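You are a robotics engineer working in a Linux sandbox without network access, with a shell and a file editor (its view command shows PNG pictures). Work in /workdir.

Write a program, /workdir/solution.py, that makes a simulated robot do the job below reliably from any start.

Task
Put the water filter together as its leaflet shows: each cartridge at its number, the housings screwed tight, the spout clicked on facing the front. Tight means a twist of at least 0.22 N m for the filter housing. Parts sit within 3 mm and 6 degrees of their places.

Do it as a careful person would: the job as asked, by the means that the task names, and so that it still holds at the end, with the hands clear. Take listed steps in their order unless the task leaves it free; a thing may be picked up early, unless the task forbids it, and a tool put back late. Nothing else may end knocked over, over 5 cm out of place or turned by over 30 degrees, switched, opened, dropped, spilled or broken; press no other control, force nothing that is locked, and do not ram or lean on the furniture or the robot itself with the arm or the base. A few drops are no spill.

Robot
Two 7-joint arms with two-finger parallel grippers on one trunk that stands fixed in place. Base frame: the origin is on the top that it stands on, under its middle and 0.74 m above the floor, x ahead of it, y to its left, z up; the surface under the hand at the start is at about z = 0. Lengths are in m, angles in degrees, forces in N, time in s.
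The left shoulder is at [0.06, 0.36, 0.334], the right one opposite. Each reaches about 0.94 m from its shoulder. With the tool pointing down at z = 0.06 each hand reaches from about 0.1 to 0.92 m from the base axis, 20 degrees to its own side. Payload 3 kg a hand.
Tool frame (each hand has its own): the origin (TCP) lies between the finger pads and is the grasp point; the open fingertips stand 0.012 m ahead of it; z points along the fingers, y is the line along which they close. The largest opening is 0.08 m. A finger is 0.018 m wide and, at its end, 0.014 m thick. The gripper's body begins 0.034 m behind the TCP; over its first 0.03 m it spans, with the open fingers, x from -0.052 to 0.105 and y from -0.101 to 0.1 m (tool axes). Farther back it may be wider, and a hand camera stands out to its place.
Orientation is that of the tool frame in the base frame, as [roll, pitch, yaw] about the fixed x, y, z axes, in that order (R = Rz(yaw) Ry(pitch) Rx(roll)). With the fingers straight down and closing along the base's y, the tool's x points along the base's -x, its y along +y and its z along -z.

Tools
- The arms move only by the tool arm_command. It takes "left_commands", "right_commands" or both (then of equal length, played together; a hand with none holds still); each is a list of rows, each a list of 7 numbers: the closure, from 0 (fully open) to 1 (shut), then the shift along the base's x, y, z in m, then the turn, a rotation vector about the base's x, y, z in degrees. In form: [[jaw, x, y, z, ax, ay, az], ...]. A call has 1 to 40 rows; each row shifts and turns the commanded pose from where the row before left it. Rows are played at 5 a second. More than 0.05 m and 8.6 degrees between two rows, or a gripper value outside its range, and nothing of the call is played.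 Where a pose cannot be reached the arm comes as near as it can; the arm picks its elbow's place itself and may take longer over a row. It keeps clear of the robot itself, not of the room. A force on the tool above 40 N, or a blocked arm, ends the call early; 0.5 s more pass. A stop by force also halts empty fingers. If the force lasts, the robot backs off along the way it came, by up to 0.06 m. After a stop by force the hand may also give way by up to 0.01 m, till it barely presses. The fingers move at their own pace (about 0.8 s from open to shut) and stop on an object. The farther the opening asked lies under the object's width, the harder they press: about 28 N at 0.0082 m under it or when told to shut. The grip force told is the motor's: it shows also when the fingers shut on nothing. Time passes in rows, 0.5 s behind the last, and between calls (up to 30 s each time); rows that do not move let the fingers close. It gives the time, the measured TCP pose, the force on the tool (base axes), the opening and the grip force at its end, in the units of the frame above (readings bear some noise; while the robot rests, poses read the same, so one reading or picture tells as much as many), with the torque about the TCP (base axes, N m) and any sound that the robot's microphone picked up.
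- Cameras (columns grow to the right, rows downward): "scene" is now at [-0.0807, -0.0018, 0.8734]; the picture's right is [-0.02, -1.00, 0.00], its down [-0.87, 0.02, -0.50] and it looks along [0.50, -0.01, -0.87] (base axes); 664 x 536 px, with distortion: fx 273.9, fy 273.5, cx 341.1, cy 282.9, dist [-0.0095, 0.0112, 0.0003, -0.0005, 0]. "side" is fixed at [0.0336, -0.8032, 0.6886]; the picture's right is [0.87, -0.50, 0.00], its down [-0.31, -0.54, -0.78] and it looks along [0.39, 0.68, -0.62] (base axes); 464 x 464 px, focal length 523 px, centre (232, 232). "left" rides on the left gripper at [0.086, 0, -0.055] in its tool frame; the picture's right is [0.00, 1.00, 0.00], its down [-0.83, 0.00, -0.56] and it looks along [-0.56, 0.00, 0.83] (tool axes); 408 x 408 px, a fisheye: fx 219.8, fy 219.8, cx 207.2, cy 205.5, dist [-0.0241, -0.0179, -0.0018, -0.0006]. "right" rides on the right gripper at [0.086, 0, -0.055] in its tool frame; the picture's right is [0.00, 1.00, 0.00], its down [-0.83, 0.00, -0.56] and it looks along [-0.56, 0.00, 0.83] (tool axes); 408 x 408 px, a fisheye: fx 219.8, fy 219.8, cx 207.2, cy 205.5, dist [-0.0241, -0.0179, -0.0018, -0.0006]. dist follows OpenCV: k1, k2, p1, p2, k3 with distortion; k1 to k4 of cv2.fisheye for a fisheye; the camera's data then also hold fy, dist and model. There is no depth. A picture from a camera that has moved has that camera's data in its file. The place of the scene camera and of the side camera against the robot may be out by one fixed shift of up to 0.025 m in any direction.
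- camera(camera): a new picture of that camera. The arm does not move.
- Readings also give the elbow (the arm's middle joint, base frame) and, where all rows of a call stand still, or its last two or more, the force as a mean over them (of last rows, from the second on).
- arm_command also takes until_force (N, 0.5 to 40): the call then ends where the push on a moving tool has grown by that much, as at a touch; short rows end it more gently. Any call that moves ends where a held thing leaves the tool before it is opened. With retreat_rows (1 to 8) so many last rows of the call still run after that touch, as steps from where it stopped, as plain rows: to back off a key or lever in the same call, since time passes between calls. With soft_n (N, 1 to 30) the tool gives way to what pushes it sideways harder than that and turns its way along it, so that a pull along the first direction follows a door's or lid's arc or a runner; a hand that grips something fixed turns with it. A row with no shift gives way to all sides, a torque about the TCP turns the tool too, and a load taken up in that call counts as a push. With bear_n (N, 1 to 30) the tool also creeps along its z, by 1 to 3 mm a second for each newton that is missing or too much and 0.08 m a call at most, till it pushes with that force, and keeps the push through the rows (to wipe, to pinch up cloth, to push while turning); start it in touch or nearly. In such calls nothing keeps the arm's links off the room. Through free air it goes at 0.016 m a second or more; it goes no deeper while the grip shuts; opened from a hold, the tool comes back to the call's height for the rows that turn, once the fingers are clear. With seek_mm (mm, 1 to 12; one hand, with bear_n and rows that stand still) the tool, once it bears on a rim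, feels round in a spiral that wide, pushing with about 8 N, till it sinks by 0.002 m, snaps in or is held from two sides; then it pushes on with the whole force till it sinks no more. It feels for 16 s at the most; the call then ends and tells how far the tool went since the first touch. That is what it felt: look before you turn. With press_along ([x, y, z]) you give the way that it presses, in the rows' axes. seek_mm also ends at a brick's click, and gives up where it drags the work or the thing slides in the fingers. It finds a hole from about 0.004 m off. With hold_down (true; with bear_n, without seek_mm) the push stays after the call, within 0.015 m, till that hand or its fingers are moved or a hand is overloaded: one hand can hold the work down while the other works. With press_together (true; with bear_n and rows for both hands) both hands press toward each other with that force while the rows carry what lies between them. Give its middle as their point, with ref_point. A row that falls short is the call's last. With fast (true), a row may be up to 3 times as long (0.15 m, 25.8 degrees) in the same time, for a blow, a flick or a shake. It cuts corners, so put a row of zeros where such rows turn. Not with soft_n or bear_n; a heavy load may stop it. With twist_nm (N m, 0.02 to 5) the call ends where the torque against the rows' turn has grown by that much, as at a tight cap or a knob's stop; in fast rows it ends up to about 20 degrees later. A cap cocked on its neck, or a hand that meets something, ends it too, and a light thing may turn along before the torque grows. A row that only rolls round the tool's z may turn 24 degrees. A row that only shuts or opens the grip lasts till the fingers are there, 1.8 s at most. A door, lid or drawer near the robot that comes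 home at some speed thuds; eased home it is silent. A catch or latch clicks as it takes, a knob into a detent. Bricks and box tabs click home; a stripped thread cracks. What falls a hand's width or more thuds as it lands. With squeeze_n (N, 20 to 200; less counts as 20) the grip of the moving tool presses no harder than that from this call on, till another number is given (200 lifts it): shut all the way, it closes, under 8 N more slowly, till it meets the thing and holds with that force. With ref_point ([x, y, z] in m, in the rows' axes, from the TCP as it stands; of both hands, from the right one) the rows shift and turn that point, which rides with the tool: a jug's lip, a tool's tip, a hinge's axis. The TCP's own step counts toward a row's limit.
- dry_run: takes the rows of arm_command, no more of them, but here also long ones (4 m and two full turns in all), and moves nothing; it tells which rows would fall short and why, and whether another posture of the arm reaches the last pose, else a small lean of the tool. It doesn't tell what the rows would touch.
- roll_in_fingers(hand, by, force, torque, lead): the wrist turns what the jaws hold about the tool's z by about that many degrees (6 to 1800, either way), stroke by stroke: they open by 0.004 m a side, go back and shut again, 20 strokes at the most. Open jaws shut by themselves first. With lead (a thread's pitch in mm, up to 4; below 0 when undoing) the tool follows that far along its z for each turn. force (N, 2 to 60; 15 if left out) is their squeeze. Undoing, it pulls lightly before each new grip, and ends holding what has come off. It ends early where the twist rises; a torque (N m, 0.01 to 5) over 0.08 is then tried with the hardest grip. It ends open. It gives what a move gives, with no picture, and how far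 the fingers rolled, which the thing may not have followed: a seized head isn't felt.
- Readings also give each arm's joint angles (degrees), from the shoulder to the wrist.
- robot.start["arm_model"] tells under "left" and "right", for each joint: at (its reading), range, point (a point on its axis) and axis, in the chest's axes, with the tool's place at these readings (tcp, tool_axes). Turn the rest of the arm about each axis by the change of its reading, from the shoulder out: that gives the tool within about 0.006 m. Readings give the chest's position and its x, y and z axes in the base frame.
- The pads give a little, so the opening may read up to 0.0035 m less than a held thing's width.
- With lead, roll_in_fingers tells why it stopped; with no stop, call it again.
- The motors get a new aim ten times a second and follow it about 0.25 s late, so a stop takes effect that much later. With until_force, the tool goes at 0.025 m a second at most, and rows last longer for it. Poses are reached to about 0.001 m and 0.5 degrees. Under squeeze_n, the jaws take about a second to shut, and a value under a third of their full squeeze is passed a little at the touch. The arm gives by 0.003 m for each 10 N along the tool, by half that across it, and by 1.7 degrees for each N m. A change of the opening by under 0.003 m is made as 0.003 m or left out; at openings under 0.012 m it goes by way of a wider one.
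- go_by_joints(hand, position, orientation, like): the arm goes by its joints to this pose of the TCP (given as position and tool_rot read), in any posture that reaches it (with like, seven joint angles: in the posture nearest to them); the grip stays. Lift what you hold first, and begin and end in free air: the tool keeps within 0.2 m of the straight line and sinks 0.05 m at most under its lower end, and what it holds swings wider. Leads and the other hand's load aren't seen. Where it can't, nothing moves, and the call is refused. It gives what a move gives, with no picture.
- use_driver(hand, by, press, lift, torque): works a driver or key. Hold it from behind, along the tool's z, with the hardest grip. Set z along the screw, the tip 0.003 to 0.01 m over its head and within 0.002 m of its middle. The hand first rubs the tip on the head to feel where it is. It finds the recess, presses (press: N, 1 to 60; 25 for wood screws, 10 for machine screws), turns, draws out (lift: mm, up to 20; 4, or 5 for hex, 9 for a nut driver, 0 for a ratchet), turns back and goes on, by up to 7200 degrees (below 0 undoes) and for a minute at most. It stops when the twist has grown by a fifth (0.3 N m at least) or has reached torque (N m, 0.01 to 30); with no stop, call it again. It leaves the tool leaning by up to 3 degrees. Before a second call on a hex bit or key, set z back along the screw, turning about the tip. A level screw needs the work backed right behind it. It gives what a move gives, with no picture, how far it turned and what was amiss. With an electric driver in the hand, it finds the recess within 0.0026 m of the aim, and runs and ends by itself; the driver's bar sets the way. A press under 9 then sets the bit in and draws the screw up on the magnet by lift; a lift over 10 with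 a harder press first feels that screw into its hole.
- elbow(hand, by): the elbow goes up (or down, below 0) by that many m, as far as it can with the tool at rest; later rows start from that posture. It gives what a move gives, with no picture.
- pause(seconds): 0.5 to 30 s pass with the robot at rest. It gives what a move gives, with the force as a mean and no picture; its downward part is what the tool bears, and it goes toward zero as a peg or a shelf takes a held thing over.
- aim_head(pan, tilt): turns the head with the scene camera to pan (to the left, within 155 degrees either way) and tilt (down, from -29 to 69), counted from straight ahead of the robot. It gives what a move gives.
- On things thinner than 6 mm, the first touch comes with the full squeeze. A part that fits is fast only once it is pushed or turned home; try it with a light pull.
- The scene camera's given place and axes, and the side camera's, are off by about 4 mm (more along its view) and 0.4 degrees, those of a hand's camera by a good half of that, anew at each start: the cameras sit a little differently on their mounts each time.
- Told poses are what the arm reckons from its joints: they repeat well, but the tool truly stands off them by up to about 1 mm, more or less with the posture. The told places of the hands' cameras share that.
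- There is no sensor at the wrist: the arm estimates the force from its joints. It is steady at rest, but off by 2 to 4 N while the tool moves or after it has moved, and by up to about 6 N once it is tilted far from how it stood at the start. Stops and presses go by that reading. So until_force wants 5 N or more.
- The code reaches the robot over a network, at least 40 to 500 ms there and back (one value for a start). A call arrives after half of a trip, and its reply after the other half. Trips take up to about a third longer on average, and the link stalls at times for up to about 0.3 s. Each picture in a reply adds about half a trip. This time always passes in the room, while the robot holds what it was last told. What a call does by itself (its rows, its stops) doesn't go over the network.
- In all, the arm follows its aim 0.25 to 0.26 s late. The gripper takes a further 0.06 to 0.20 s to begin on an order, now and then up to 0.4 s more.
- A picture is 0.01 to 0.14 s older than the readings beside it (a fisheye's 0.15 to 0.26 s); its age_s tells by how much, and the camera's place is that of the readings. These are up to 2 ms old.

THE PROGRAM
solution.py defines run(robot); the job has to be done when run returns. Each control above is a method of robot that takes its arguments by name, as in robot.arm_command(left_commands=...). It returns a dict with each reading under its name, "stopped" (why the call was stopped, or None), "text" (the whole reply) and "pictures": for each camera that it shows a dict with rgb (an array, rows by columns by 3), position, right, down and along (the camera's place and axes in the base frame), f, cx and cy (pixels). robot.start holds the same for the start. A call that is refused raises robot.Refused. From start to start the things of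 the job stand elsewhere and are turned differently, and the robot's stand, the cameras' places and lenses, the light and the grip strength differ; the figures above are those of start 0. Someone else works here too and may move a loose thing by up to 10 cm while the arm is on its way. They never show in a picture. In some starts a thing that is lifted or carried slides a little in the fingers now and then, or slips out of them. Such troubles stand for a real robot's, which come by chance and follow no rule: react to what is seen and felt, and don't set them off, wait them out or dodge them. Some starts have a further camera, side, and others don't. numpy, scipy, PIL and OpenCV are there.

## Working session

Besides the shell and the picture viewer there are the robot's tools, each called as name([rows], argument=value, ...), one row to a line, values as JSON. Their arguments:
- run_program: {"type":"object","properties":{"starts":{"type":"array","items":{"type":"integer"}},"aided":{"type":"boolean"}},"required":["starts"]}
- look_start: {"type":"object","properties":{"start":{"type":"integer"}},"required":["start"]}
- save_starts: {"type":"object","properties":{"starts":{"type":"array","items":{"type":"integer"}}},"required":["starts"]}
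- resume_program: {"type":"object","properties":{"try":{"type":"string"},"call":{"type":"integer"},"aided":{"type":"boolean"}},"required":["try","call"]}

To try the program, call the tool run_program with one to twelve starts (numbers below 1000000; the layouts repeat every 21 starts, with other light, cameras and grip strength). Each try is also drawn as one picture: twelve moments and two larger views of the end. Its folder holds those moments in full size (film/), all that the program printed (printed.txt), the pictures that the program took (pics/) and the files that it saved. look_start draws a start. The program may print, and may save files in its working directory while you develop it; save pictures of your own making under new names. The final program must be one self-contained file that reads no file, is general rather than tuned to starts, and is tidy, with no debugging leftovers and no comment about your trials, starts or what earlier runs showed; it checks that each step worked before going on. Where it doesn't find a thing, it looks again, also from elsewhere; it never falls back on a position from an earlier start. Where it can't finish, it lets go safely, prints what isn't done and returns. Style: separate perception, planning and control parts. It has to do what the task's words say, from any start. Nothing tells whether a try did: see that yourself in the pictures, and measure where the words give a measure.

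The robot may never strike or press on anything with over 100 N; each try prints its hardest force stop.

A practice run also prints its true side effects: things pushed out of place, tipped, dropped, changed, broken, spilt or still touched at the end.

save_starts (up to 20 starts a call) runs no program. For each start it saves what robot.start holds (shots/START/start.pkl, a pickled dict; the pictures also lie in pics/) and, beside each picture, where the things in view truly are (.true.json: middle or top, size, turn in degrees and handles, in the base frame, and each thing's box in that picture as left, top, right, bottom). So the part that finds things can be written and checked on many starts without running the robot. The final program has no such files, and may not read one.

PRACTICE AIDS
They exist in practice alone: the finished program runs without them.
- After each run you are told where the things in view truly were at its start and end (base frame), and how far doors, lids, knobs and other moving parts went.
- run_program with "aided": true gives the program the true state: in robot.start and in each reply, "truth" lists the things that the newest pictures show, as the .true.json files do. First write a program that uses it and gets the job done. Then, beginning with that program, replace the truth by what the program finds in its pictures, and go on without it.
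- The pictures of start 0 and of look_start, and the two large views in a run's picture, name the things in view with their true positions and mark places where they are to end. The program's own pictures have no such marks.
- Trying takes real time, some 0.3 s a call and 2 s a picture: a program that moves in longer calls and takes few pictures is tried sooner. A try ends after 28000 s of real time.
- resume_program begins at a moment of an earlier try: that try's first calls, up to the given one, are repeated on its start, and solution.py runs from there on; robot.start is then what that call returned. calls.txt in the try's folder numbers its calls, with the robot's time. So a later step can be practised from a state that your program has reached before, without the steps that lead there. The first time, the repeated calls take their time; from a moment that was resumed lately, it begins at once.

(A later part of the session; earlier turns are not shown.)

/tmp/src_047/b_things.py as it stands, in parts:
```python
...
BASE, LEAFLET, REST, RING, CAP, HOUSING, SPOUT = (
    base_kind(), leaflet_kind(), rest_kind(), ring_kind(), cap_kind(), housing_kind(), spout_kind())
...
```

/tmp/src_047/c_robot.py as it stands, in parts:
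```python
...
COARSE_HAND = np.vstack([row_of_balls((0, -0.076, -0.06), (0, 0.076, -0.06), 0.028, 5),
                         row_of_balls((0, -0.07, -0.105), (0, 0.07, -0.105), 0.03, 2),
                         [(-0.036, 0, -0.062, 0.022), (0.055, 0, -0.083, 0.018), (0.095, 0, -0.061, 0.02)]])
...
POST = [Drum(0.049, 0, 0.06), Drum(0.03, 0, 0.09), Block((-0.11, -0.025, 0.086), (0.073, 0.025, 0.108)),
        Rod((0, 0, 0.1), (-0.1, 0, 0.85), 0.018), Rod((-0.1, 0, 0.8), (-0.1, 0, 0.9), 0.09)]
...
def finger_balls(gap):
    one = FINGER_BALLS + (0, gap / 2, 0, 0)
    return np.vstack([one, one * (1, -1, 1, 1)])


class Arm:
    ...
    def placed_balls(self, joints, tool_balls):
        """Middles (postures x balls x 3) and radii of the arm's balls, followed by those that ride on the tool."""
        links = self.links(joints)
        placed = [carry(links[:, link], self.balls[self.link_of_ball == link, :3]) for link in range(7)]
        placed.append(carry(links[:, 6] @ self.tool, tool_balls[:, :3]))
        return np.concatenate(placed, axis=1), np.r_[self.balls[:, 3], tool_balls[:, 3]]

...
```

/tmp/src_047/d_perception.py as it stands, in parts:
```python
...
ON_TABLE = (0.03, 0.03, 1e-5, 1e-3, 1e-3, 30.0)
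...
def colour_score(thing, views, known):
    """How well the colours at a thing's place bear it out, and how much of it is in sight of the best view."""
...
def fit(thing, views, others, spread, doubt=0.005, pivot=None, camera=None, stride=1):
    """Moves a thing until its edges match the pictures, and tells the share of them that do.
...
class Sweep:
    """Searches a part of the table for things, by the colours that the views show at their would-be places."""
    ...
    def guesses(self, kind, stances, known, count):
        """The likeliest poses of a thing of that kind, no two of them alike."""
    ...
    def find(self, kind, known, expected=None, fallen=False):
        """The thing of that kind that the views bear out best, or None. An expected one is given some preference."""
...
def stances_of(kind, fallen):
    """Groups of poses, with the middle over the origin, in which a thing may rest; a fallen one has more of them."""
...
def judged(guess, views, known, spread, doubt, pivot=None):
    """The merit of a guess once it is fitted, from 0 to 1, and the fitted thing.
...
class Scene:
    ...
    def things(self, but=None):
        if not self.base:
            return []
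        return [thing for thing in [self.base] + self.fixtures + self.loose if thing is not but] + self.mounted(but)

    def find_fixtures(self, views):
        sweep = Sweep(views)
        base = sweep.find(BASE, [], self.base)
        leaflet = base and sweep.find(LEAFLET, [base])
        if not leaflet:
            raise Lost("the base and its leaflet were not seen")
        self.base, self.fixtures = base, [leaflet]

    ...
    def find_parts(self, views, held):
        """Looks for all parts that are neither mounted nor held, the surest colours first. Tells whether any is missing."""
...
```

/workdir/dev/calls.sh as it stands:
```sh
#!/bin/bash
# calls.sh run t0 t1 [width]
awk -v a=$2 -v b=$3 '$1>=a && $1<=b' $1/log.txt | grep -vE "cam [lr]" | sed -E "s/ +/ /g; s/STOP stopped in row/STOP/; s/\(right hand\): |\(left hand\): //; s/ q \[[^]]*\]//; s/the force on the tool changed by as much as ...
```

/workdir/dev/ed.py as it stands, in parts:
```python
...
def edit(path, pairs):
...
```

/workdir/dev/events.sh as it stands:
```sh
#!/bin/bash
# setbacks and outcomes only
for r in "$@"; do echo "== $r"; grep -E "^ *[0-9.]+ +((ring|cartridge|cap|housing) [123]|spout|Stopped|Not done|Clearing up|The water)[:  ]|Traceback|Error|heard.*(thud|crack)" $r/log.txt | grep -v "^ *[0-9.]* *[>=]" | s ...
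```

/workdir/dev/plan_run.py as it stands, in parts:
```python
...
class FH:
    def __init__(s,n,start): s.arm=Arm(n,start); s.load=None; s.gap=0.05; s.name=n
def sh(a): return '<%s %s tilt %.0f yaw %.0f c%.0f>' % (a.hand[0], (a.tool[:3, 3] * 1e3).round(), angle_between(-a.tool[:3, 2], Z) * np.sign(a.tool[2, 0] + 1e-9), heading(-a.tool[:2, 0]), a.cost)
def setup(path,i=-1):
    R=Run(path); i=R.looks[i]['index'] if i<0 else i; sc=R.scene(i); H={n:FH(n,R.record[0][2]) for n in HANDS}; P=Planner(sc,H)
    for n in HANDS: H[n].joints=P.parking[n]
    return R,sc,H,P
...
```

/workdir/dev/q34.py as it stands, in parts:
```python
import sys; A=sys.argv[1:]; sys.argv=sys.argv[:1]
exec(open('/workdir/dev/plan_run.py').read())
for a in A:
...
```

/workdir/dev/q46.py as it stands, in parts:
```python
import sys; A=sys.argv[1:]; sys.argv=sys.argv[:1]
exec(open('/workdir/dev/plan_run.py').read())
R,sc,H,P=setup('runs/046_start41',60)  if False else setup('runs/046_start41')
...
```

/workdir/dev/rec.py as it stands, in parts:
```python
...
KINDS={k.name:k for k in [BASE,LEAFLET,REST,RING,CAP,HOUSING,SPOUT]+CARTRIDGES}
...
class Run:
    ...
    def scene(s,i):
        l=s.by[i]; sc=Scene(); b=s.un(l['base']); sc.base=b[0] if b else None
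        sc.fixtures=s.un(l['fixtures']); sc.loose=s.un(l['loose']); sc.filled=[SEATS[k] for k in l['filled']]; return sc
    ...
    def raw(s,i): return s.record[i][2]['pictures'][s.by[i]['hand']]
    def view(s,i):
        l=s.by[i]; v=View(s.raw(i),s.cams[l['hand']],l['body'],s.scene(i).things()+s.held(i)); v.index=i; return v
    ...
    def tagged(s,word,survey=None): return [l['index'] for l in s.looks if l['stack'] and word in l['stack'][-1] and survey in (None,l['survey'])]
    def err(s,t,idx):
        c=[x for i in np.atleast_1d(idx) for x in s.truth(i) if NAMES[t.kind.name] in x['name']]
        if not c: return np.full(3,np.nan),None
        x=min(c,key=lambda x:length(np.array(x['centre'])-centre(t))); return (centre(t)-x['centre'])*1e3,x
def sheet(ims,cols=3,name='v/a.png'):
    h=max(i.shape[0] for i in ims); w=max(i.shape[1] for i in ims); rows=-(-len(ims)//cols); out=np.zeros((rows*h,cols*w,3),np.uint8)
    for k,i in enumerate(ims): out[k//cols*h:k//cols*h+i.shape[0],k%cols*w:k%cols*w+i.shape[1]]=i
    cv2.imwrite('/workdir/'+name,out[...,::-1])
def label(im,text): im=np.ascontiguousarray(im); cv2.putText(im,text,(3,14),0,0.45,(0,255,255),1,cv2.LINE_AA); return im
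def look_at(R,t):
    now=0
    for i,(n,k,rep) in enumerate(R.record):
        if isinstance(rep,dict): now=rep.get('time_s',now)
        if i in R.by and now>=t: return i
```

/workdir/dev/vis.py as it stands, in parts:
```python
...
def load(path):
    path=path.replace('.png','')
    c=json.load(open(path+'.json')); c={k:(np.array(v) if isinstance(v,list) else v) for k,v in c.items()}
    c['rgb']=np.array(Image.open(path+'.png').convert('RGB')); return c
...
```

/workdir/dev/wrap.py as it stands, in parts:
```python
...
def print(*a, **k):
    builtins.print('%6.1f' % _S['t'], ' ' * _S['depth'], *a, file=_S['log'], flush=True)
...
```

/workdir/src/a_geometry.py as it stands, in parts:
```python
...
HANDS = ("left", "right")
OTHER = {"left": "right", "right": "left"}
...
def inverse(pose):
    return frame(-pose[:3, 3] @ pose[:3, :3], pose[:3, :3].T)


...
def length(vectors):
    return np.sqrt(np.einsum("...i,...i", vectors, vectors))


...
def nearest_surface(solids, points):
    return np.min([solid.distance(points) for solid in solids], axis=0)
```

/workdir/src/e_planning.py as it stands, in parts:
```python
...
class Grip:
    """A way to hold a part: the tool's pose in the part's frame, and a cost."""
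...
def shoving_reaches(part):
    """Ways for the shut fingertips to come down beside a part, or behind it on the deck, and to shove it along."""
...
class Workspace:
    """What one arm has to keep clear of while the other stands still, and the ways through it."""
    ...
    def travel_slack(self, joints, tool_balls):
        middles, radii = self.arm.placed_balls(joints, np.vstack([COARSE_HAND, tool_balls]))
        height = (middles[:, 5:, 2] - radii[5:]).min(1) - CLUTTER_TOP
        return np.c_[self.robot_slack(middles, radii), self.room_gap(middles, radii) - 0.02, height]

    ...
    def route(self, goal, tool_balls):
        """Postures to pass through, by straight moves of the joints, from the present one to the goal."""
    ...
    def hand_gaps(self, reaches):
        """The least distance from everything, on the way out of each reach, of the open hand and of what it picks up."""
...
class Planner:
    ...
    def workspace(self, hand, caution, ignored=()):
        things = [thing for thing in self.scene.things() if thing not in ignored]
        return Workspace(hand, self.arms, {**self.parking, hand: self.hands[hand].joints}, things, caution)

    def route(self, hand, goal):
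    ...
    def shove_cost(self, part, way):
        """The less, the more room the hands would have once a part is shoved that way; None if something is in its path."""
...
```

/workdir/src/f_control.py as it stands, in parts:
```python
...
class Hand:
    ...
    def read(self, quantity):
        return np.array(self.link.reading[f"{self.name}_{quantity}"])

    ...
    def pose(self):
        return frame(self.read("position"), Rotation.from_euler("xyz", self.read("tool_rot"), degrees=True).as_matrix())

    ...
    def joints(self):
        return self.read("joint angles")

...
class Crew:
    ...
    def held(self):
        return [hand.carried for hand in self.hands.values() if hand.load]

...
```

View /workdir/runs/048_start0/film.png

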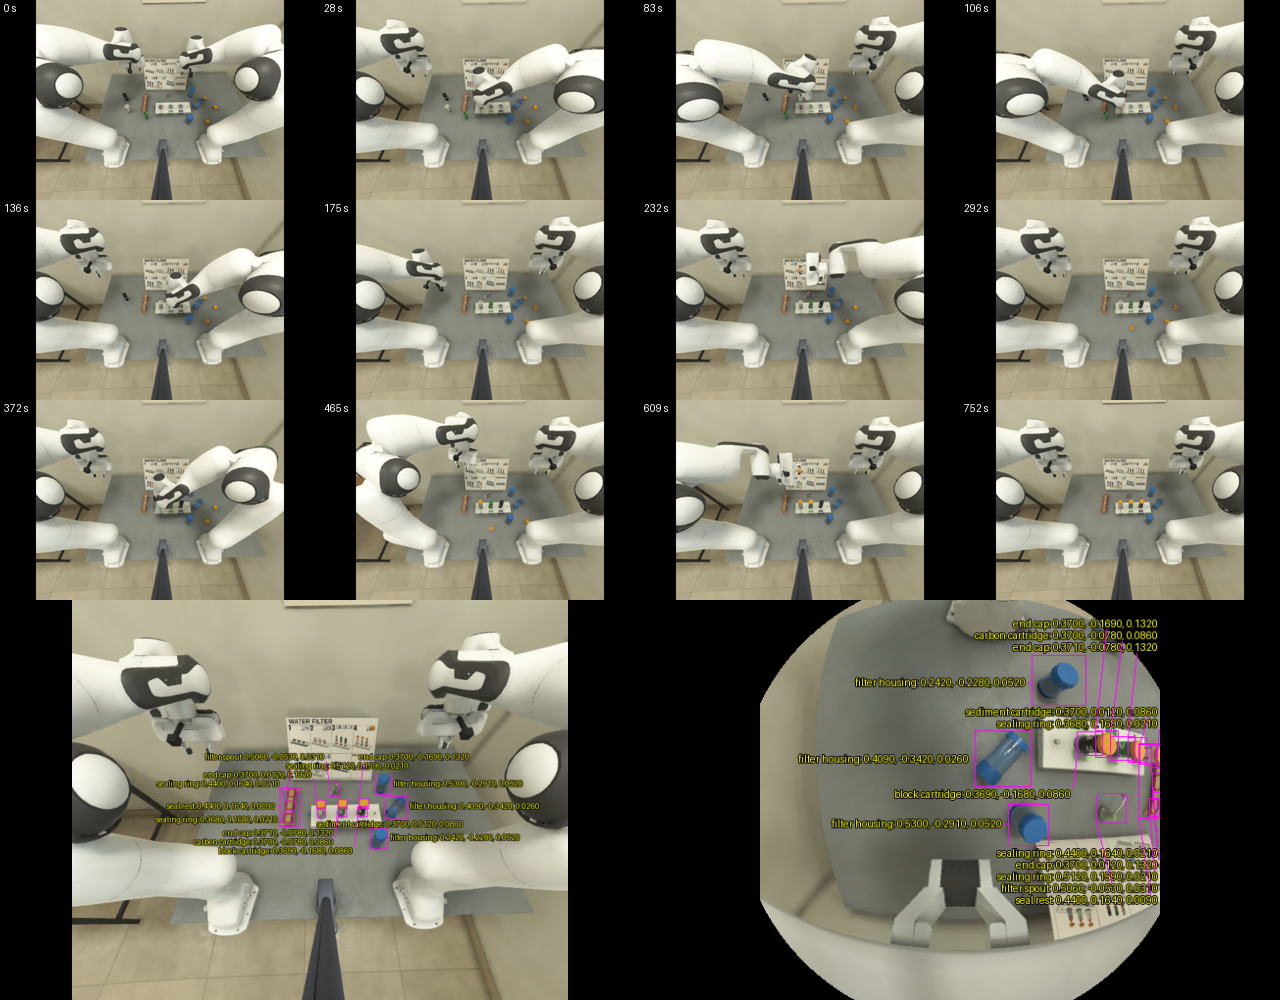

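```bash
cd /workdir; W=110 dev/events.sh runs/047_start33 | head -30; cat dev/q33.py
```

```text
== runs/047_start33
 92.4 ring 1: dropped on purpose
 220.8 ring 2: dropped on purpose
 369.3 ring 3: dropped on purpose
 500.7 #283 thud
 506.0 cartridge 1: dropped on purpose
 571.1 cartridge 1: the base and its leaflet were not seen
 624.4 cartridge 1: no cartridge 1 is within reach
 690.0 cartridge 1: the base and its leaflet were not seen
 845.5 cartridge 1: there is no clear way for the left arm
 979.9 cartridge 1: the base and its leaflet were not seen
1050.8 . #480 arm l 3 x [ -3.9 -35.8 0. 0. 0. 0. ] -> [324.5 43. 245.9] [179.2 -28.4 149.9] F [-1.4 1.1 -2.5] 
1055.8 cartridge 2: dropped on purpose
1169.4 . #546 arm l 3 x [-18.6 -30.8 0. 0. 0. 0. ] -> [352.3 -15.9 247.5] [179.2 -38.5 94.4] F [-0.4 1.1 -2.4]
1174.2 cartridge 3: dropped on purpose
1286.8 cap 1: dropped on purpose
1311.0 cap 1: the base and its leaflet were not seen
1399.2 cap 1: the part is not on its seat
1531.5 cap 1: the part is not on its seat
1677.3 cap 1: the cap has moved
1719.1 cap 1: the part is not on its seat
1777.8 cap 2: the cap has moved
1807.1 . #838 arm l 3 x [-26.1 24.8 0. 0. 0. 0. ] -> [318.8 413.9 165.7] [-145.5 -28.2 70.4] F [ 0.4 1.1 -1.9]
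1812.1 cap 2: dropped on purpose
1855.8 cap 2: the cap has moved
1888.8 cap 2: the cap has moved
1895.6 cap 2: the cap has moved
1942.9 cap 2: the cap has moved
1972.7 cap 3: the cap has moved
2016.4 cap 3: the cap has moved
# replays every survey after a drop and lists what is off:  runs...
exec(open('/workdir/dev/rec.py').read())
import re
for run in sys.argv[1:]:
    R=Run(run); drops=[(float(m[1]),m[2]) for m in re.finditer(r'([\d.]+) +DROP \w+ (cartridge \d|\w+) at',open(run+'/log.txt').read())]
    for t,name in drops:
        i0=look_at(R,t+1)
        if i0 is None or not R.by[i0]['stack'][-1].startswith('survey'): continue
        idx=R.tagged('survey',R.by[i0]['survey']); views=[R.view(i) for i in idx]; sc=R.scene(idx[-1]); kind=KINDS[name]; sc.fallen={kind}; n=len(sc.filled)
        t0=time.time(); missing=sc.find_parts(views,[]); out=[]
        for p in sc.loose:
            e,x=R.err(p,idx); tilt=x['tilt'] if x else -1
            dl=min(abs(p.lean-tilt),abs(180-p.lean-tilt)) if p.kind is RING else abs(p.lean-tilt)
            if length(e)>6 or dl>6 or p.is_askew: out.append('%s%s l%.0f/%d e%.0f'%('' if length(e)<6 and dl<6 else '!!',p.kind.name,p.lean,tilt,length(e)))
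        print(run[-7:],int(t),name,'%.0fs'%(time.time()-t0),'MISSING'*missing,'seated'*(len(sc.filled)>n),*out,flush=True)
    del R
```

```bash
cd /workdir; cat > dev/q47.py <<'E'
exec(open('/workdir/dev/rec.py').read())
R=Run('runs/047_start33')
for t in (570.5,689.5,979,1310.5):
    i0=look_at(R,t-3); idx=R.tagged('survey',R.by[i0]['survey']); views=[R.view(i) for i in idx]; sc=R.scene(idx[-1])
    sw=Sweep(views); b=sw.find(BASE,[],sc.base); print(t,idx,R.by[i0]['survey'],b and R.err(b,idx)[0])
    L=sc.fixtures[0]
    print('  known leaflet',judged(L,views,[b],ON_TABLE,0.004)[0], R.err(L,idx)[0], 'guesses',[(round(judged(g,views,[b],ON_TABLE,0.008)[0],2),R.err(g,idx)[0].round()) for st in stances_of(LEAFLET,False) for g in sw.guesses(LEAFLET,st,[b],4)])
    print('  ',colour_score(L,views,[b]),fit(L,views,[b],ON_TABLE,0.004)[1])
    if t==570.5: sheet([label(R.raw(i)['rgb'].copy(),str(i)) for i in idx],4)
E
OPENBLAS_NUM_THREADS=1 timeout 500 python3 dev/q47.py
```

```text
570.5 [288, 290, 293, 296, 297, 299, 302, 305, 307, 309] 5 [ 0.362 -0.632 -0.011]
  known leaflet 0.32465263148170603 [ 1.527 -0.183  0.   ] guesses [(np.float64(0.11), array([  2., -87.,   0.])), (np.float64(0.09), array([  2., -67.,   0.])), (np.float64(0.12), array([ -6., -39.,   0.])), (np.float64(0.07), array([   8., -113.,    0.]))]
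   (np.float32(0.47323316), np.float64(1.0)) 0.690350575851626
689.5 [332, 335, 337, 340, 343, 345, 347] 7 [ 0.448 -0.461 -0.01 ]
  known leaflet 0.12871772296582823 [15.197 -9.443 -0.   ] guesses [(np.float64(0.11), array([ 23., -20.,  -0.])), (np.float64(0.1), array([  2., -87.,   0.])), (np.float64(0.1), array([ -3., -62.,  -0.])), (np.float64(0.11), array([ -6., -39.,   0.]))]
   (np.float32(0.40408745), np.float64(1.0)) 0.3473116334660528
979 [432, 434, 436, 440, 443, 445, 448] 11 [ 0.375 -0.829 -0.012]
  known leaflet 0.2695868993911979 [ 1.    -1.364  0.   ] guesses [(np.float64(0.12), array([-1., 60.,  0.])), (np.float64(0.07), array([-0., 49., -0.])), (np.float64(0.1), array([-8., 17., -0.])), (np.float64(0.08), array([ 17., 159.,   0.]))]
   (np.float32(0.39755744), np.float64(1.0)) 0.6728316966856367
1310.5 [608, 610, 612, 614, 617, 619, 622] 15 [-0.076 -0.505 -0.017]
  known leaflet 0.2955534696860756 [ 2.076 -1.926  0.   ] guesses [(np.float64(0.09), array([-0., 49., -0.])), (np.float64(0.12), array([-1., 64.,  0.])), (np.float64(0.09), array([-9.,  8.,  0.])), (np.float64(0.11), array([-4., 33., -0.]))]
   (np.float32(0.46088222), np.float64(1.0)) 0.6676386224799012
```

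View /workdir/v/a.png

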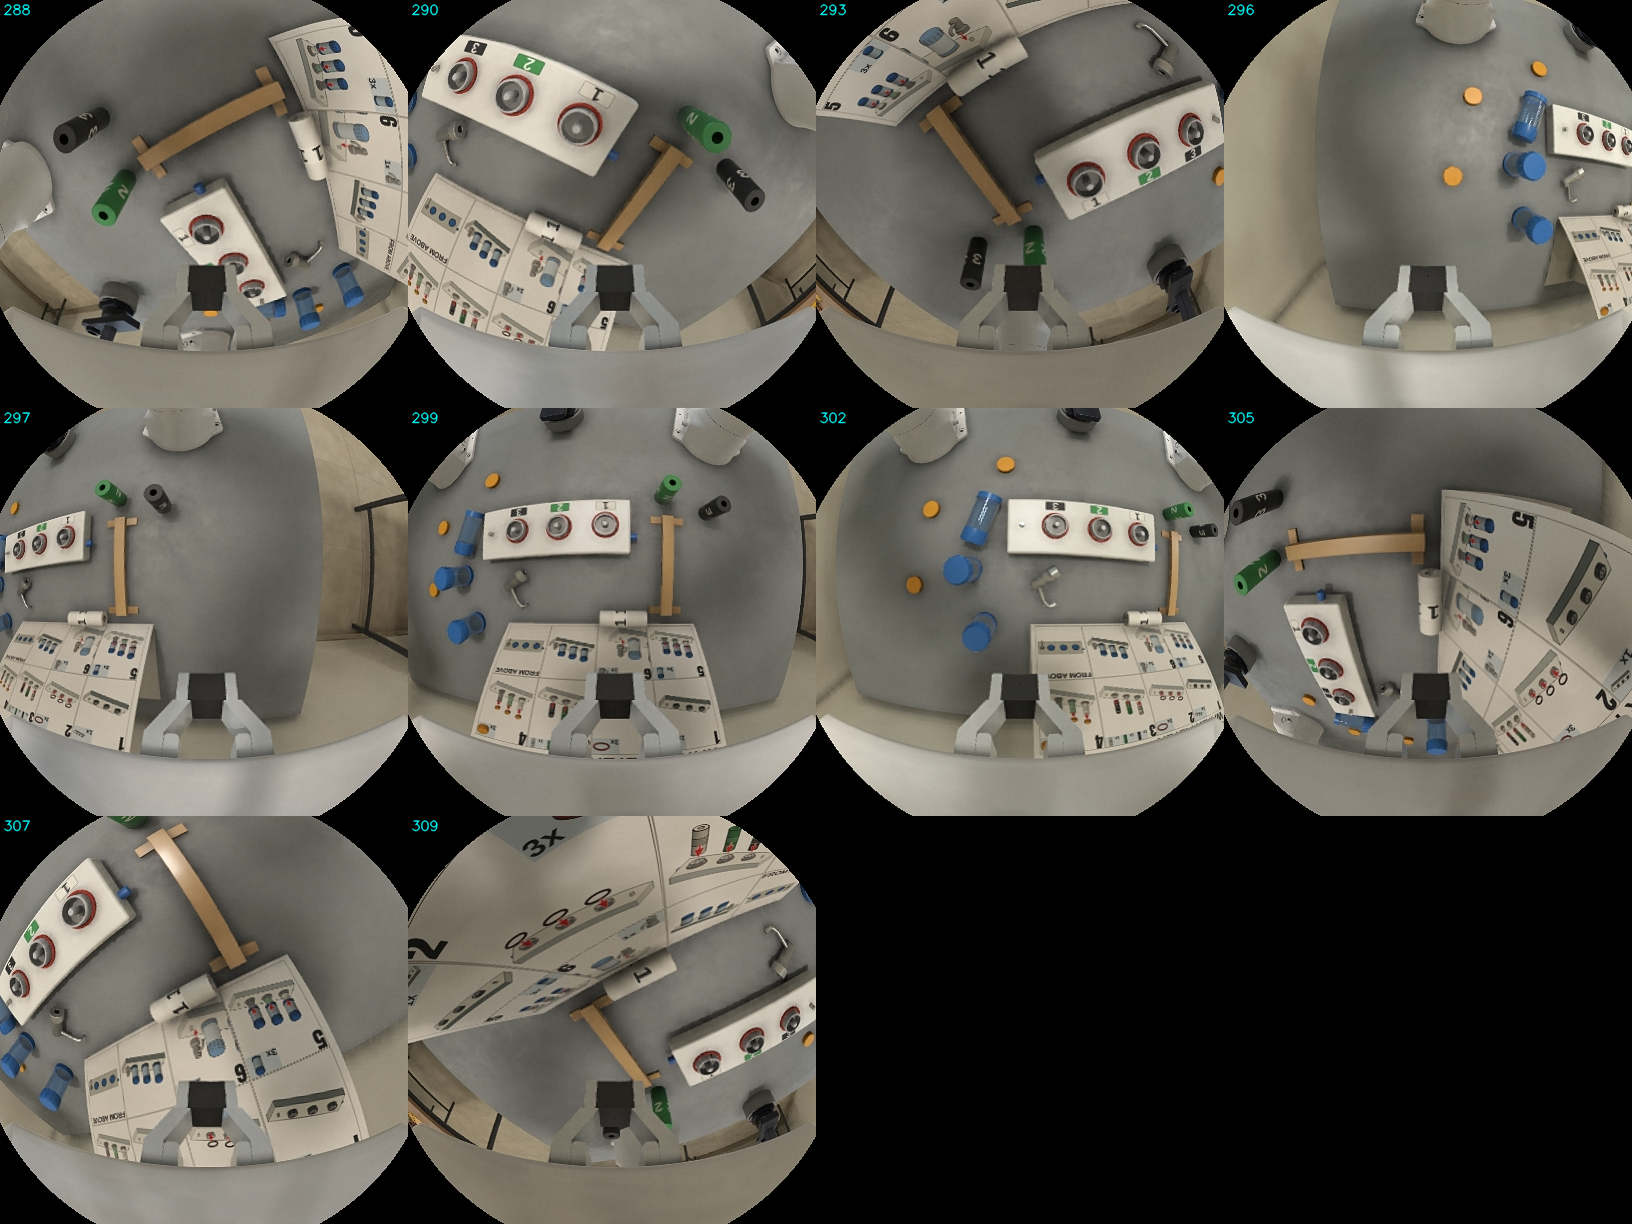

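```bash
cd /workdir; cat > dev/q48.py <<'E'
# margins of finding base and leaflet
exec(open('/workdir/dev/rec.py').read())
if os.path.exists('/tmp/patch.py'): exec(open('/tmp/patch.py').read())
def merit(sw,kind,known):
    t=sw.find(kind,known)
    return (t,judged(t,sw.views,known,ON_TABLE,0.004)[0]) if t else (None,0)
for run in sys.argv[1:]:
    R=Run(run); out=[]
    sv=sorted({l['survey'] for l in R.looks})
    for s,n in [(1,3),(1,99)]+[(s,99) for s in sv[1:][-3:]]:
        idx=R.tagged('survey',s)[:n]
        if len(idx)<3: continue
        sw=Sweep([R.view(i) for i in idx]); b,mb=merit(sw,BASE,[]); l,ml=merit(sw,LEAFLET,[b]) if b else (None,0)
        out.append('%.2f/%.2f%s'%(mb,ml,'' if l and length(R.err(l,idx)[0])<8 else '!%.0f'%(length(R.err(l,idx)[0]) if l else -1)))
    print(run[5:],*out,flush=True); del R
E
rm -f /tmp/patch.py; (OPENBLAS_NUM_THREADS=1 timeout 560 python3 dev/q48.py runs/041_* runs/047_* > /tmp/o1 2>&1 &  OPENBLAS_NUM_THREADS=1 timeout 560 python3 dev/q48.py runs/042_* runs/043_* runs/046_* > /tmp/o2 2>&1; wait); cat /tmp/o1 /tmp/o2
```

```text
041_start1 0.73/0.67 0.80/0.60 0.76/0.65 0.67/0.64 0.76/0.79
041_start11 0.83/0.55 0.84/0.56
041_start12 0.87/0.61 0.86/0.58
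041_start13 0.85/0.54 0.80/0.46 0.90/0.68
041_start3 0.85/0.58 0.84/0.51 0.61/0.74
041_start4 0.82/0.59 0.77/0.48 0.43/0.55 0.29/0.53 0.42/0.61
041_start6 0.83/0.53 0.79/0.53 0.70/0.78
041_start9 0.87/0.60 0.82/0.57
047_start28 0.88/0.51 0.86/0.46 0.43/0.52 0.44/0.52 0.25/0.58
047_start29 0.82/0.54 0.81/0.44 0.39/0.58 0.29/0.55
047_start30 0.83/0.60 0.85/0.56 0.27/0.69 0.27/0.71 0.20/0.65
047_start31 0.82/0.56 0.81/0.44 0.48/0.64 0.34/0.57 0.37/0.57
047_start32 0.90/0.60 0.85/0.60 0.47/0.66 0.24/0.62 0.33/0.63
047_start33 0.88/0.47 0.82/0.50 0.54/0.40 0.38/0.32 0.45/0.37
042_start14 0.82/0.55 0.81/0.59 0.49/0.75 0.41/0.63 0.57/0.77
042_start15 0.87/0.67 0.81/0.56 0.31/0.62 0.26/0.63 0.26/0.51
042_start16 0.88/0.53 0.74/0.40 0.48/0.53 0.34/0.40 0.28/0.50
042_start17 0.87/0.68 0.86/0.56 0.42/0.68 0.35/0.68 0.52/0.66
042_start18 0.86/0.69 0.85/0.64 0.26/0.66 0.40/0.67 0.31/0.66
042_start19 0.72/0.49 0.73/0.44 0.39/0.63 0.23/0.63 0.40/0.72
043_start20 0.77/0.64 0.81/0.52 0.40/0.68 0.52/0.73 0.43/0.65
043_start26 0.83/0.60 0.83/0.57
043_start35 0.82/0.58 0.81/0.57
043_start36 0.88/0.76 0.87/0.62
043_start37 0.86/0.55 0.87/0.48
043_start38 0.89/0.62 0.84/0.50
043_start39 0.89/0.59 0.84/0.57
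043_start40 0.89/0.50 0.86/0.44
046_start41 0.84/0.55 0.81/0.48
046_start62 0.83/0.52 0.84/0.44 0.60/0.75 0.42/0.44
```

```bash
cd /workdir; cat > /tmp/e.py <<'E'
exec(open('dev/ed.py').read())
edit('src/d_perception.py', [('''sweep.find(LEAFLET, [base])''', '''sweep.find(LEAFLET, [base], *self.fixtures[:1])''')])
edit('dev/plan_run.py', [('''s.name=n
''','''s.name=n
    grip=property(lambda s:Grip(s.load.kind,inverse(s.load.pose)))
''')])
E
python3 /tmp/e.py; OPENBLAS_NUM_THREADS=1 timeout 560 python3 dev/q34.py 047_start33:567:cartridge_1 047_start33:686:cartridge_1; grep -nE "shove|next_pick|cartridge 1 at|cartridge 1:" runs/047_start33/log.txt | awk '$2>560 && $2<1000' | sed -E 's/ +/ /g' | cut -c1-170 | head -20
```

```text
047_start33:567:cartridge_1 in base [186.675 126.854  16.809] lean 90 head -89
   no cartridge 1 is within reach
047_start33:686:cartridge_1 in base [215.643 238.36   16.81 ] lean 90 head -91
   shove <l [539. 342.  17.] tilt 0 yaw -1 c2581> from part [ 1.913 81.978  0.   ] way [-31.204 -51.248   0.   ] 5s
468: 571.1 cartridge 1: the base and its leaflet were not seen
520: 624.4 cartridge 1: no cartridge 1 is within reach
554: 690.0 cartridge 1: the base and its leaflet were not seen
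604: 738.0 = next_pick <left [512.1 231.2 18. ] tilt -12 yaw 1 cost 2796 q [-31. 1. 46. 150. -12. 18. 27.]> (5.5s)
605: 738.0 > shove <left [512.1 231.2 18. ] tilt -12 yaw 1 cost 2796 q [-31. 1. 46. 150. -12. 18. 27.]>
610: 774.0 = track cartridge 1 at [507.4 147.9 16.4] lean 90.1 | err [ 0.4 -1.1 -0.6] true tilt 90 (0.1s)
646: 813.2 = next_pick <left [505.3 181.6 18.4] tilt -12 yaw 1 cost 2591 q [-27. 3. 48. 148. -19. 20. 39.]> (5.8s)
647: 813.2 > shove <left [505.3 181.6 18.4] tilt -12 yaw 1 cost 2591 q [-27. 3. 48. 148. -19. 20. 39.]>
649: 845.5 cartridge 1: there is no clear way for the left arm
651: 845.5 = next_pick <right [505.3 181.6 18.4] tilt -12 yaw 1 cost 2599 q [ 42. 34. 11. 97. -23. 44. 66.]> (6.3s)
652: 845.5 > shove <right [505.3 181.6 18.4] tilt -12 yaw 1 cost 2599 q [ 42. 34. 11. 97. -23. 44. 66.]>
656: 857.3 = track cartridge 1 at [506.8 102.7 16.8] lean 90.0 | err [-0.2 0.7 0.8] true tilt 90 (0.1s)
695: 901.2 = next_pick <left [510.9 134.8 18.4] tilt -12 yaw -0 cost 2627 q [ 13. 5. 13. 143. -18. 22. 42.]> (5.8s)
696: 901.2 > shove <left [510.9 134.8 18.4] tilt -12 yaw -0 cost 2627 q [ 13. 5. 13. 143. -18. 22. 42.]>
701: 936.9 = track cartridge 1 at [510.5 54.6 16.8] lean 90.0 | err [-0.5 -1.4 0.8] true tilt 90 (0.1s)
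727: 979.9 cartridge 1: the base and its leaflet were not seen
```

```bash
cd /workdir; dev/calls.sh runs/047_start33 770 790 170; dev/calls.sh runs/047_start33 853 870 170; python3 - <<'E'
import pickle
rec,looks=pickle.load(open('runs/047_start33/record.pkl','rb'))
last=None
for n,k,r in rec:
    if isinstance(r,dict) and 500<r.get('time_s',0)<1000:
        for x in r.get('truth') or []:
            if 'sediment' in x['name']:
                s=(x['centre'],x['yaw'])
                if s!=last: print(r['time_s'],s); last=s
E
```

```text
 772.8 . #368 go_ l -> [597. 280.3 279.4] [177.3 24.8 178.1] F [-0.3 1.1 -0.8] Mz 0.01 gap 0.0 24.5 
 774.0 . #369 go_ l -> [512.1 231. 168.1] [-180. 12.2 -179.5] F [0.3 0. -2.] Mz -0.03 gap 0.0 24.1 
 774.0 = track cartridge 1 at [507.4 147.9 16.4] lean 90.1 | err [0.4 -1.1 -0.6] tt 90 (0.1s)
 776.8 . #372 arm l 9 x [-0. -1.1 -100.1 -0. 0.2 0.1] -> [512. 230.2 68.2] [180. 11.7 -179.5] F [-1.1 1.1 -0.6] Mz 0.06 gap 0.0 24.6 
 780.0 . #373 arm l 13 x [0.1 -0.3 -50.2 0. -0.3 0.1] {until_force: 9} -> [511.6 230.2 18.] [180. 12.1 -179.5] F [-0.9 0.5 -1.7] Mz 0.1 gap 0.0 24.0 
 784.7 . #374 arm l 21 x [0.5 -60] {until_force: 15} -> [512.1 169.1 17.5] [180. 12.1 -179.5] F [-1.3 0.8 -1.] Mz 0.02 gap 0.0 23.7 
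 787.9 . #375 arm l 13 x [0. 0. 150] -> [511.6 169.5 166.7] [180. 12.1 -179.5] F [-0.8 0.7 -2.3] Mz -0.02 gap 0.0 24.4 
 787.9 > survey 
 789.6 . #376 go_ l -> [559.5 60.5 393.4] [177.1 53.7 149.7] F [-0.7 -0.3 0.] Mz 0.13 gap 0.0 25.0 
 855.7 . #393 go_ r -> [601.4 -236.8 310.8] [-166.1 -5.4 170.3] F [0.4 -0.2 -0.6] Mz -0.02 gap 0.0 11.8 
 857.3 . #394 go_ r -> [505.3 181.9 167.7] [-179.9 12.2 -178.9] F [2.1 0.1 0.7] Mz 0.15 gap 0.0 11.2 
 857.3 = track cartridge 1 at [506.8 102.7 16.8] lean 90.0 | err [-0.2 0.7 0.8] tt 90 (0.1s)
 860.1 . #397 arm r 9 x [-0.6 0.7 -99.3 0.1 0.2 0.4] -> [504. 182.4 69.7] [180. 12.1 -178.5] F [2. 0.3 1.8] Mz 0.16 gap 0.0 11.5 
 863.3 . #398 arm r 13 x [0.7 0.2 -51.3 -0. 0.1 0.] {until_force: 9} -> [505.3 182.3 18.9] [180. 11.6 -178.4] F [1.7 1.4 2.2] Mz 0.05 gap 0.0 11.2 
 868.1 . #399 arm r 21 x [1.1 -60] {until_force: 15} -> [508.2 122.2 18.7] [-180. 11.6 -178.5] F [0.4 2.8 0.8] Mz 0.05 gap 0.0 10.9 
500.7 ([0.499, 0.149, 0.017], -180.0)
503.0 ([0.507, 0.149, 0.017], -180.0)
784.7 ([0.507, 0.102, 0.016], -179.0)
868.1 ([0.511, 0.056, 0.016], -180.0)
947.7 ([0.511, 0.01, 0.016], -180.0)
```

```bash
cd /workdir; cat > dev/q49.py <<'E'
import sys; A=sys.argv[1:]; sys.argv=sys.argv[:1]
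exec(open('/workdir/dev/plan_run.py').read())
for a in A:
    run,t,name=a.split(':'); run='runs/'+run; R=Run(run); i0=look_at(R,float(t)); idx=R.tagged('survey',R.by[i0]['survey']); del R
    R,sc,H,P=setup(run,idx[-1]); kind=KINDS[name.replace('_',' ')]; sc.fallen={kind}; sc.find_parts([R.view(i) for i in idx],[])
    part=[p for p in sc.loose if p.kind is kind][0]; print(part.middle, sc.fixtures[0].pose[:3,3], R.err(sc.fixtures[0],idx)[0])
    ways={}
    for r in shoving_reaches(part): ways.setdefault(tuple(r.way_out.round(4)),[]).append(r)
    for w,rs in ways.items():
        c=P.shove_cost(part,np.array(w)); print(w,len(rs),c, c and P.workspace('left',0.45,[part]).hand_gaps(rs).max())
E
OPENBLAS_NUM_THREADS=1 timeout 560 python3 dev/q49.py 047_start33:890:cartridge_1 | sed 's/np.float64//g'
```

```text
[0.511 0.055 0.017] [0.524 0.096 0.   ] [ 0.999 -1.364  0.   ]
((-0.0001), (-0.06), (0.0)) 51 2343.655515304609 0.011747003135599659
((0.0299), (-0.052), (0.0)) 51 None None
((-0.0301), (-0.0519), (0.0)) 51 1499.9818399590815 0.0010783136315713898
((0.06), (-0.0001), (0.0)) 57 None None
((0.052), (0.0299), (0.0)) 57 None None
((0.0519), (-0.0301), (0.0)) 57 None None
((0.0001), (0.06), (0.0)) 51 2369.773034435345 0.01187171841375748
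((-0.0299), (0.052), (0.0)) 51 1527.4564059460522 0.001104144848870496
((0.0301), (0.0519), (0.0)) 51 None None
((-0.06), (0.0001), (0.0)) 57 737.3272744487775 -0.01767175225802838
((-0.052), (-0.0299), (0.0)) 57 916.3773050468724 -0.018189376576245052
((-0.0519), (0.0301), (0.0)) 57 933.1570106276644 -0.018177176830558292
```

```bash
cd /workdir; grep -H "no clear way" runs/04[1-8]*/log.txt | sed -E 's/ +/ /g; s/runs.//; s/.log.txt//' | cut -c1-110; grep -B4 "no clear way" runs/047_start29/log.txt | grep -E "next_p|> (set_down|pick_up|insert)|go_" | sed -E 's/ +/ /g' | cut -c1-190 | head -14
```

```text
047_start28:1476.0 cap 3: there is no clear way for the right arm
047_start29:2835.7 spout: there is no clear way for the right arm
047_start29:2985.8 spout: there is no clear way for the right arm
047_start29:2985.8 spout: there is no clear way for the right arm
047_start29:2985.8 Clearing up: there is no clear way for the right arm
047_start29:2985.8 Clearing up: there is no clear way for the right arm
047_start29:2985.8 Clearing up: there is no clear way for the right arm
047_start33: 845.5 cartridge 1: there is no clear way for the left arm
2835.7 = next_place <right [ 439.5 -266.5 37.4] tilt 67 yaw -95 cost 283 q [ 8. -3. -19. 154. 73. 72. 30.]> False (1.1s)
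2835.7 > set_down <right [ 439.5 -266.5 37.4] tilt 67 yaw -95 cost 283 q [ 8. -3. -19. 154. 73. 72. 30.]>
2985.8 = next_pick <right [ 437.1 -257.2 19.2] tilt -28 yaw -92 cost 1035 q [ -49. 37. 86. 136. -57. 80. -193.]> (1.9s)
2985.8 > pick_up <right [ 437.1 -257.2 19.2] tilt -28 yaw -92 cost 1035 q [ -49. 37. 86. 136. -57. 80. -193.]>
2985.8 = next_pick <left [ 437.1 -258.3 19.7] tilt -19 yaw -92 cost 220 q [ 29. 32. 27. 109. -3. 28. -38.]> (2.3s)
2985.8 > pick_up <left [ 437.1 -258.3 19.7] tilt -19 yaw -92 cost 220 q [ 29. 32. 27. 109. -3. 28. -38.]>
```

```bash
cd /workdir; cat > dev/q50.py <<'E'
import sys; A=sys.argv[1:]; sys.argv=sys.argv[:1]
exec(open('/workdir/dev/plan_run.py').read())
def parts(s,j,tb):
    m,r=s.arm.placed_balls(j,np.vstack([COARSE_HAND,tb])); links=len(s.arm.balls)
    def bt(a,b,rb): return (length(a[:,:,None]-b[:,None] if b.ndim==3 else a[:,:,None]-b)-rb).min(-1)
    walls=np.minimum(s.corner[0]-m[:,10:,0],m[:,10:,1]-s.corner[1])
    d=dict(ped=nearest_surface(s.pedestals,m[:,10:])-r[10:]-0.043,post=nearest_surface(POST,m[:,10:])-r[10:]-0.017,other=bt(m[:,10:],s.other_middles,s.other_radii)-r[10:]-0.085,
      self1=bt(m[:,21:],m[:,:10],r[:10])-r[21:]-0.005,self2=bt(m[:,links:],m[:,:21],r[:21])-r[links:]-0.025,table=m[:,5:25,2]-r[5:25]-0.06,wall=walls-r[10:]-0.02)
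    return {k:int(v.min()*1e3) for k,v in d.items()},(s.travel_slack(j,tb)*1e3).round()
for a in A:
    run,t,hand,*goal=a.split(':'); R=Run('runs/'+run); t=float(t); now=None
    for i,(n,k,rep) in enumerate(R.record):
        if isinstance(rep,dict) and 'left_position' in rep and rep['time_s']<=t+0.05: now=rep; last=i
    i0=max(i for i in R.by if i<=last+1); held=R.held(i0); del R
    R,sc,H,P=setup('runs/'+run,i0)
    for h in HANDS: H[h].joints=np.array(now[h+'_joint angles']); H[h].gap=now[h+'_finger_gap']
    print(a,H[hand].joints,now[hand+'_position'],now[hand+'_tool_rot'],'other',now[OTHER[hand]+'_position'])
    W=Workspace(hand,P.arms,{h:H[h].joints for h in HANDS},sc.things(),1.0); tb=finger_balls(H[hand].gap)
    print('  ',parts(W,H[hand].joints[None],tb))
    g=np.array(goal[0].split(','),float) if goal else P.parking[hand]
    t0=time.time()
    try: print('  ',len(P.route(hand,g)),'%.1fs'%(time.time()-t0))
    except Barred as e:
        print('  ',e,'%.1fs'%(time.time()-t0))
        for f in (0.02,0.05,0.1,0.2,0.4,0.6,0.8,1): print('     ',f,parts(W,(H[hand].joints+f*(g-H[hand].joints))[None],tb))
    del R
E
grep -B3 "no clear way" runs/047_start28/log.txt | sed -E 's/ +/ /g' | cut -c1-190;  OPENBLAS_NUM_THREADS=1 timeout 560 python3 dev/q50.py 047_start29:2985.8:right 047_start29:2835.7:right:8,-3,-19,154,73,72,30 047_start33:845.5:left:-27,3,48,148,-19,20,39
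```

```text
1476.0 = check_load in tool [ 1.4 -0.1 11.7] [27.4 -0.1] cap at [ 482. -304.2 156.7] lean 179.4 | err [-3. 0.8 -0.3] true tilt 180 (0.1s)
1476.0 = next_place <right [321.9 453.2 26.4] tilt 52 yaw -75 cost 298 q [58. 56. 20. 71. 52. 20. 94.]> False (4.8s)
1476.0 > set_down <right [321.9 453.2 26.4] tilt 52 yaw -75 cost 298 q [58. 56. 20. 71. 52. 20. 94.]>
1476.0 cap 3: there is no clear way for the right arm
047_start29:2985.8:right [110.6  47.9 -81.1 133.6  29.7  63.5  94.3] [0.4617, -0.1855, 0.1626] [-171.2, 26.5, 93.0] other [0.4597, 0.4199, 0.3599]
   ({'ped': 238, 'post': 18, 'other': 180, 'self1': 244, 'self2': 116, 'table': 215, 'wall': 132}, array([[18., 11., 30.]]))
   there is no clear way for the right arm 0.8s
      0.02 ({'ped': 241, 'post': 27, 'other': 185, 'self1': 244, 'self2': 117, 'table': 211, 'wall': 131}, array([[27.,  2., 22.]]))
      0.05 ({'ped': 246, 'post': 42, 'other': 193, 'self1': 242, 'self2': 117, 'table': 205, 'wall': 129}, array([[42.,  5., 10.]]))
      0.1 ({'ped': 242, 'post': 67, 'other': 211, 'self1': 239, 'self2': 118, 'table': 198, 'wall': 129}, array([[68.,  2., -6.]]))
      0.2 ({'ped': 241, 'post': 118, 'other': 238, 'self1': 237, 'self2': 122, 'table': 193, 'wall': 112}, array([[112.,   0., -26.]]))
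      0.4 ({'ped': 246, 'post': 205, 'other': 301, 'self1': 245, 'self2': 134, 'table': 216, 'wall': 80}, array([[ 81.,  -0., -18.]]))
      0.6 ({'ped': 263, 'post': 254, 'other': 371, 'self1': 271, 'self2': 129, 'table': 216, 'wall': 61}, array([[61., 14., 41.]]))
      0.8 ({'ped': 255, 'post': 253, 'other': 416, 'self1': 273, 'self2': 117, 'table': 216, 'wall': 67}, array([[ 67.,  40., 133.]]))
      1 ({'ped': 249, 'post': 221, 'other': 419, 'self1': 273, 'self2': 118, 'table': 216, 'wall': 108}, array([[109.,  40., 161.]]))
047_start29:2835.7:right:8,-3,-19,154,73,72,30 [ -44.3   34.7   78.8  130.5  -49.9   79.6 -188.7] [0.4604, -0.1816, 0.1689] [-179.5, 28.1, 74.9] other [0.4597, 0.4198, 0.36]
   ({'ped': 229, 'post': 314, 'other': 256, 'self1': 191, 'self2': 138, 'table': 216, 'wall': 135}, array([[136.,  18.,  41.]]))
   2 0.0s
047_start33:845.5:left:-27,3,48,148,-19,20,39 [ -5.2 -12.1  -1.8 125.4  -3.   88.5  -6.2] [0.4603, 0.4198, 0.3596] [179.9, -22.0, -179.9] other [0.4599, -0.4204, 0.3594]
   ({'ped': 248, 'post': 220, 'other': 419, 'self1': 273, 'self2': 112, 'table': 216, 'wall': 161}, array([[112.,  40., 161.]]))
   there is no clear way for the left arm 1.9s
      0.02 ({'ped': 245, 'post': 220, 'other': 418, 'self1': 275, 'self2': 114, 'table': 216, 'wall': 159}, array([[115.,  40., 161.]]))
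      0.05 ({'ped': 247, 'post': 220, 'other': 416, 'self1': 277, 'self2': 118, 'table': 216, 'wall': 158}, array([[119.,  40., 161.]]))
      0.1 ({'ped': 248, 'post': 219, 'other': 413, 'self1': 276, 'self2': 124, 'table': 216, 'wall': 156}, array([[125.,  40., 161.]]))
      0.2 ({'ped': 250, 'post': 219, 'other': 409, 'self1': 275, 'self2': 137, 'table': 216, 'wall': 154}, array([[137.,  40., 161.]]))
      0.4 ({'ped': 259, 'post': 220, 'other': 401, 'self1': 274, 'self2': 147, 'table': 216, 'wall': 161}, array([[148.,  19., 135.]]))
      0.6 ({'ped': 262, 'post': 223, 'other': 397, 'self1': 260, 'self2': 145, 'table': 216, 'wall': 175}, array([[146.,  19.,  94.]]))
      0.8 ({'ped': 238, 'post': 228, 'other': 380, 'self1': 224, 'self2': 142, 'table': 216, 'wall': 186}, array([[143.,  22.,  60.]]))
      1 ({'ped': 217, 'post': 234, 'other': 332, 'self1': 189, 'self2': 139, 'table': 216, 'wall': 211}, array([[139.,  15.,  39.]]))
```

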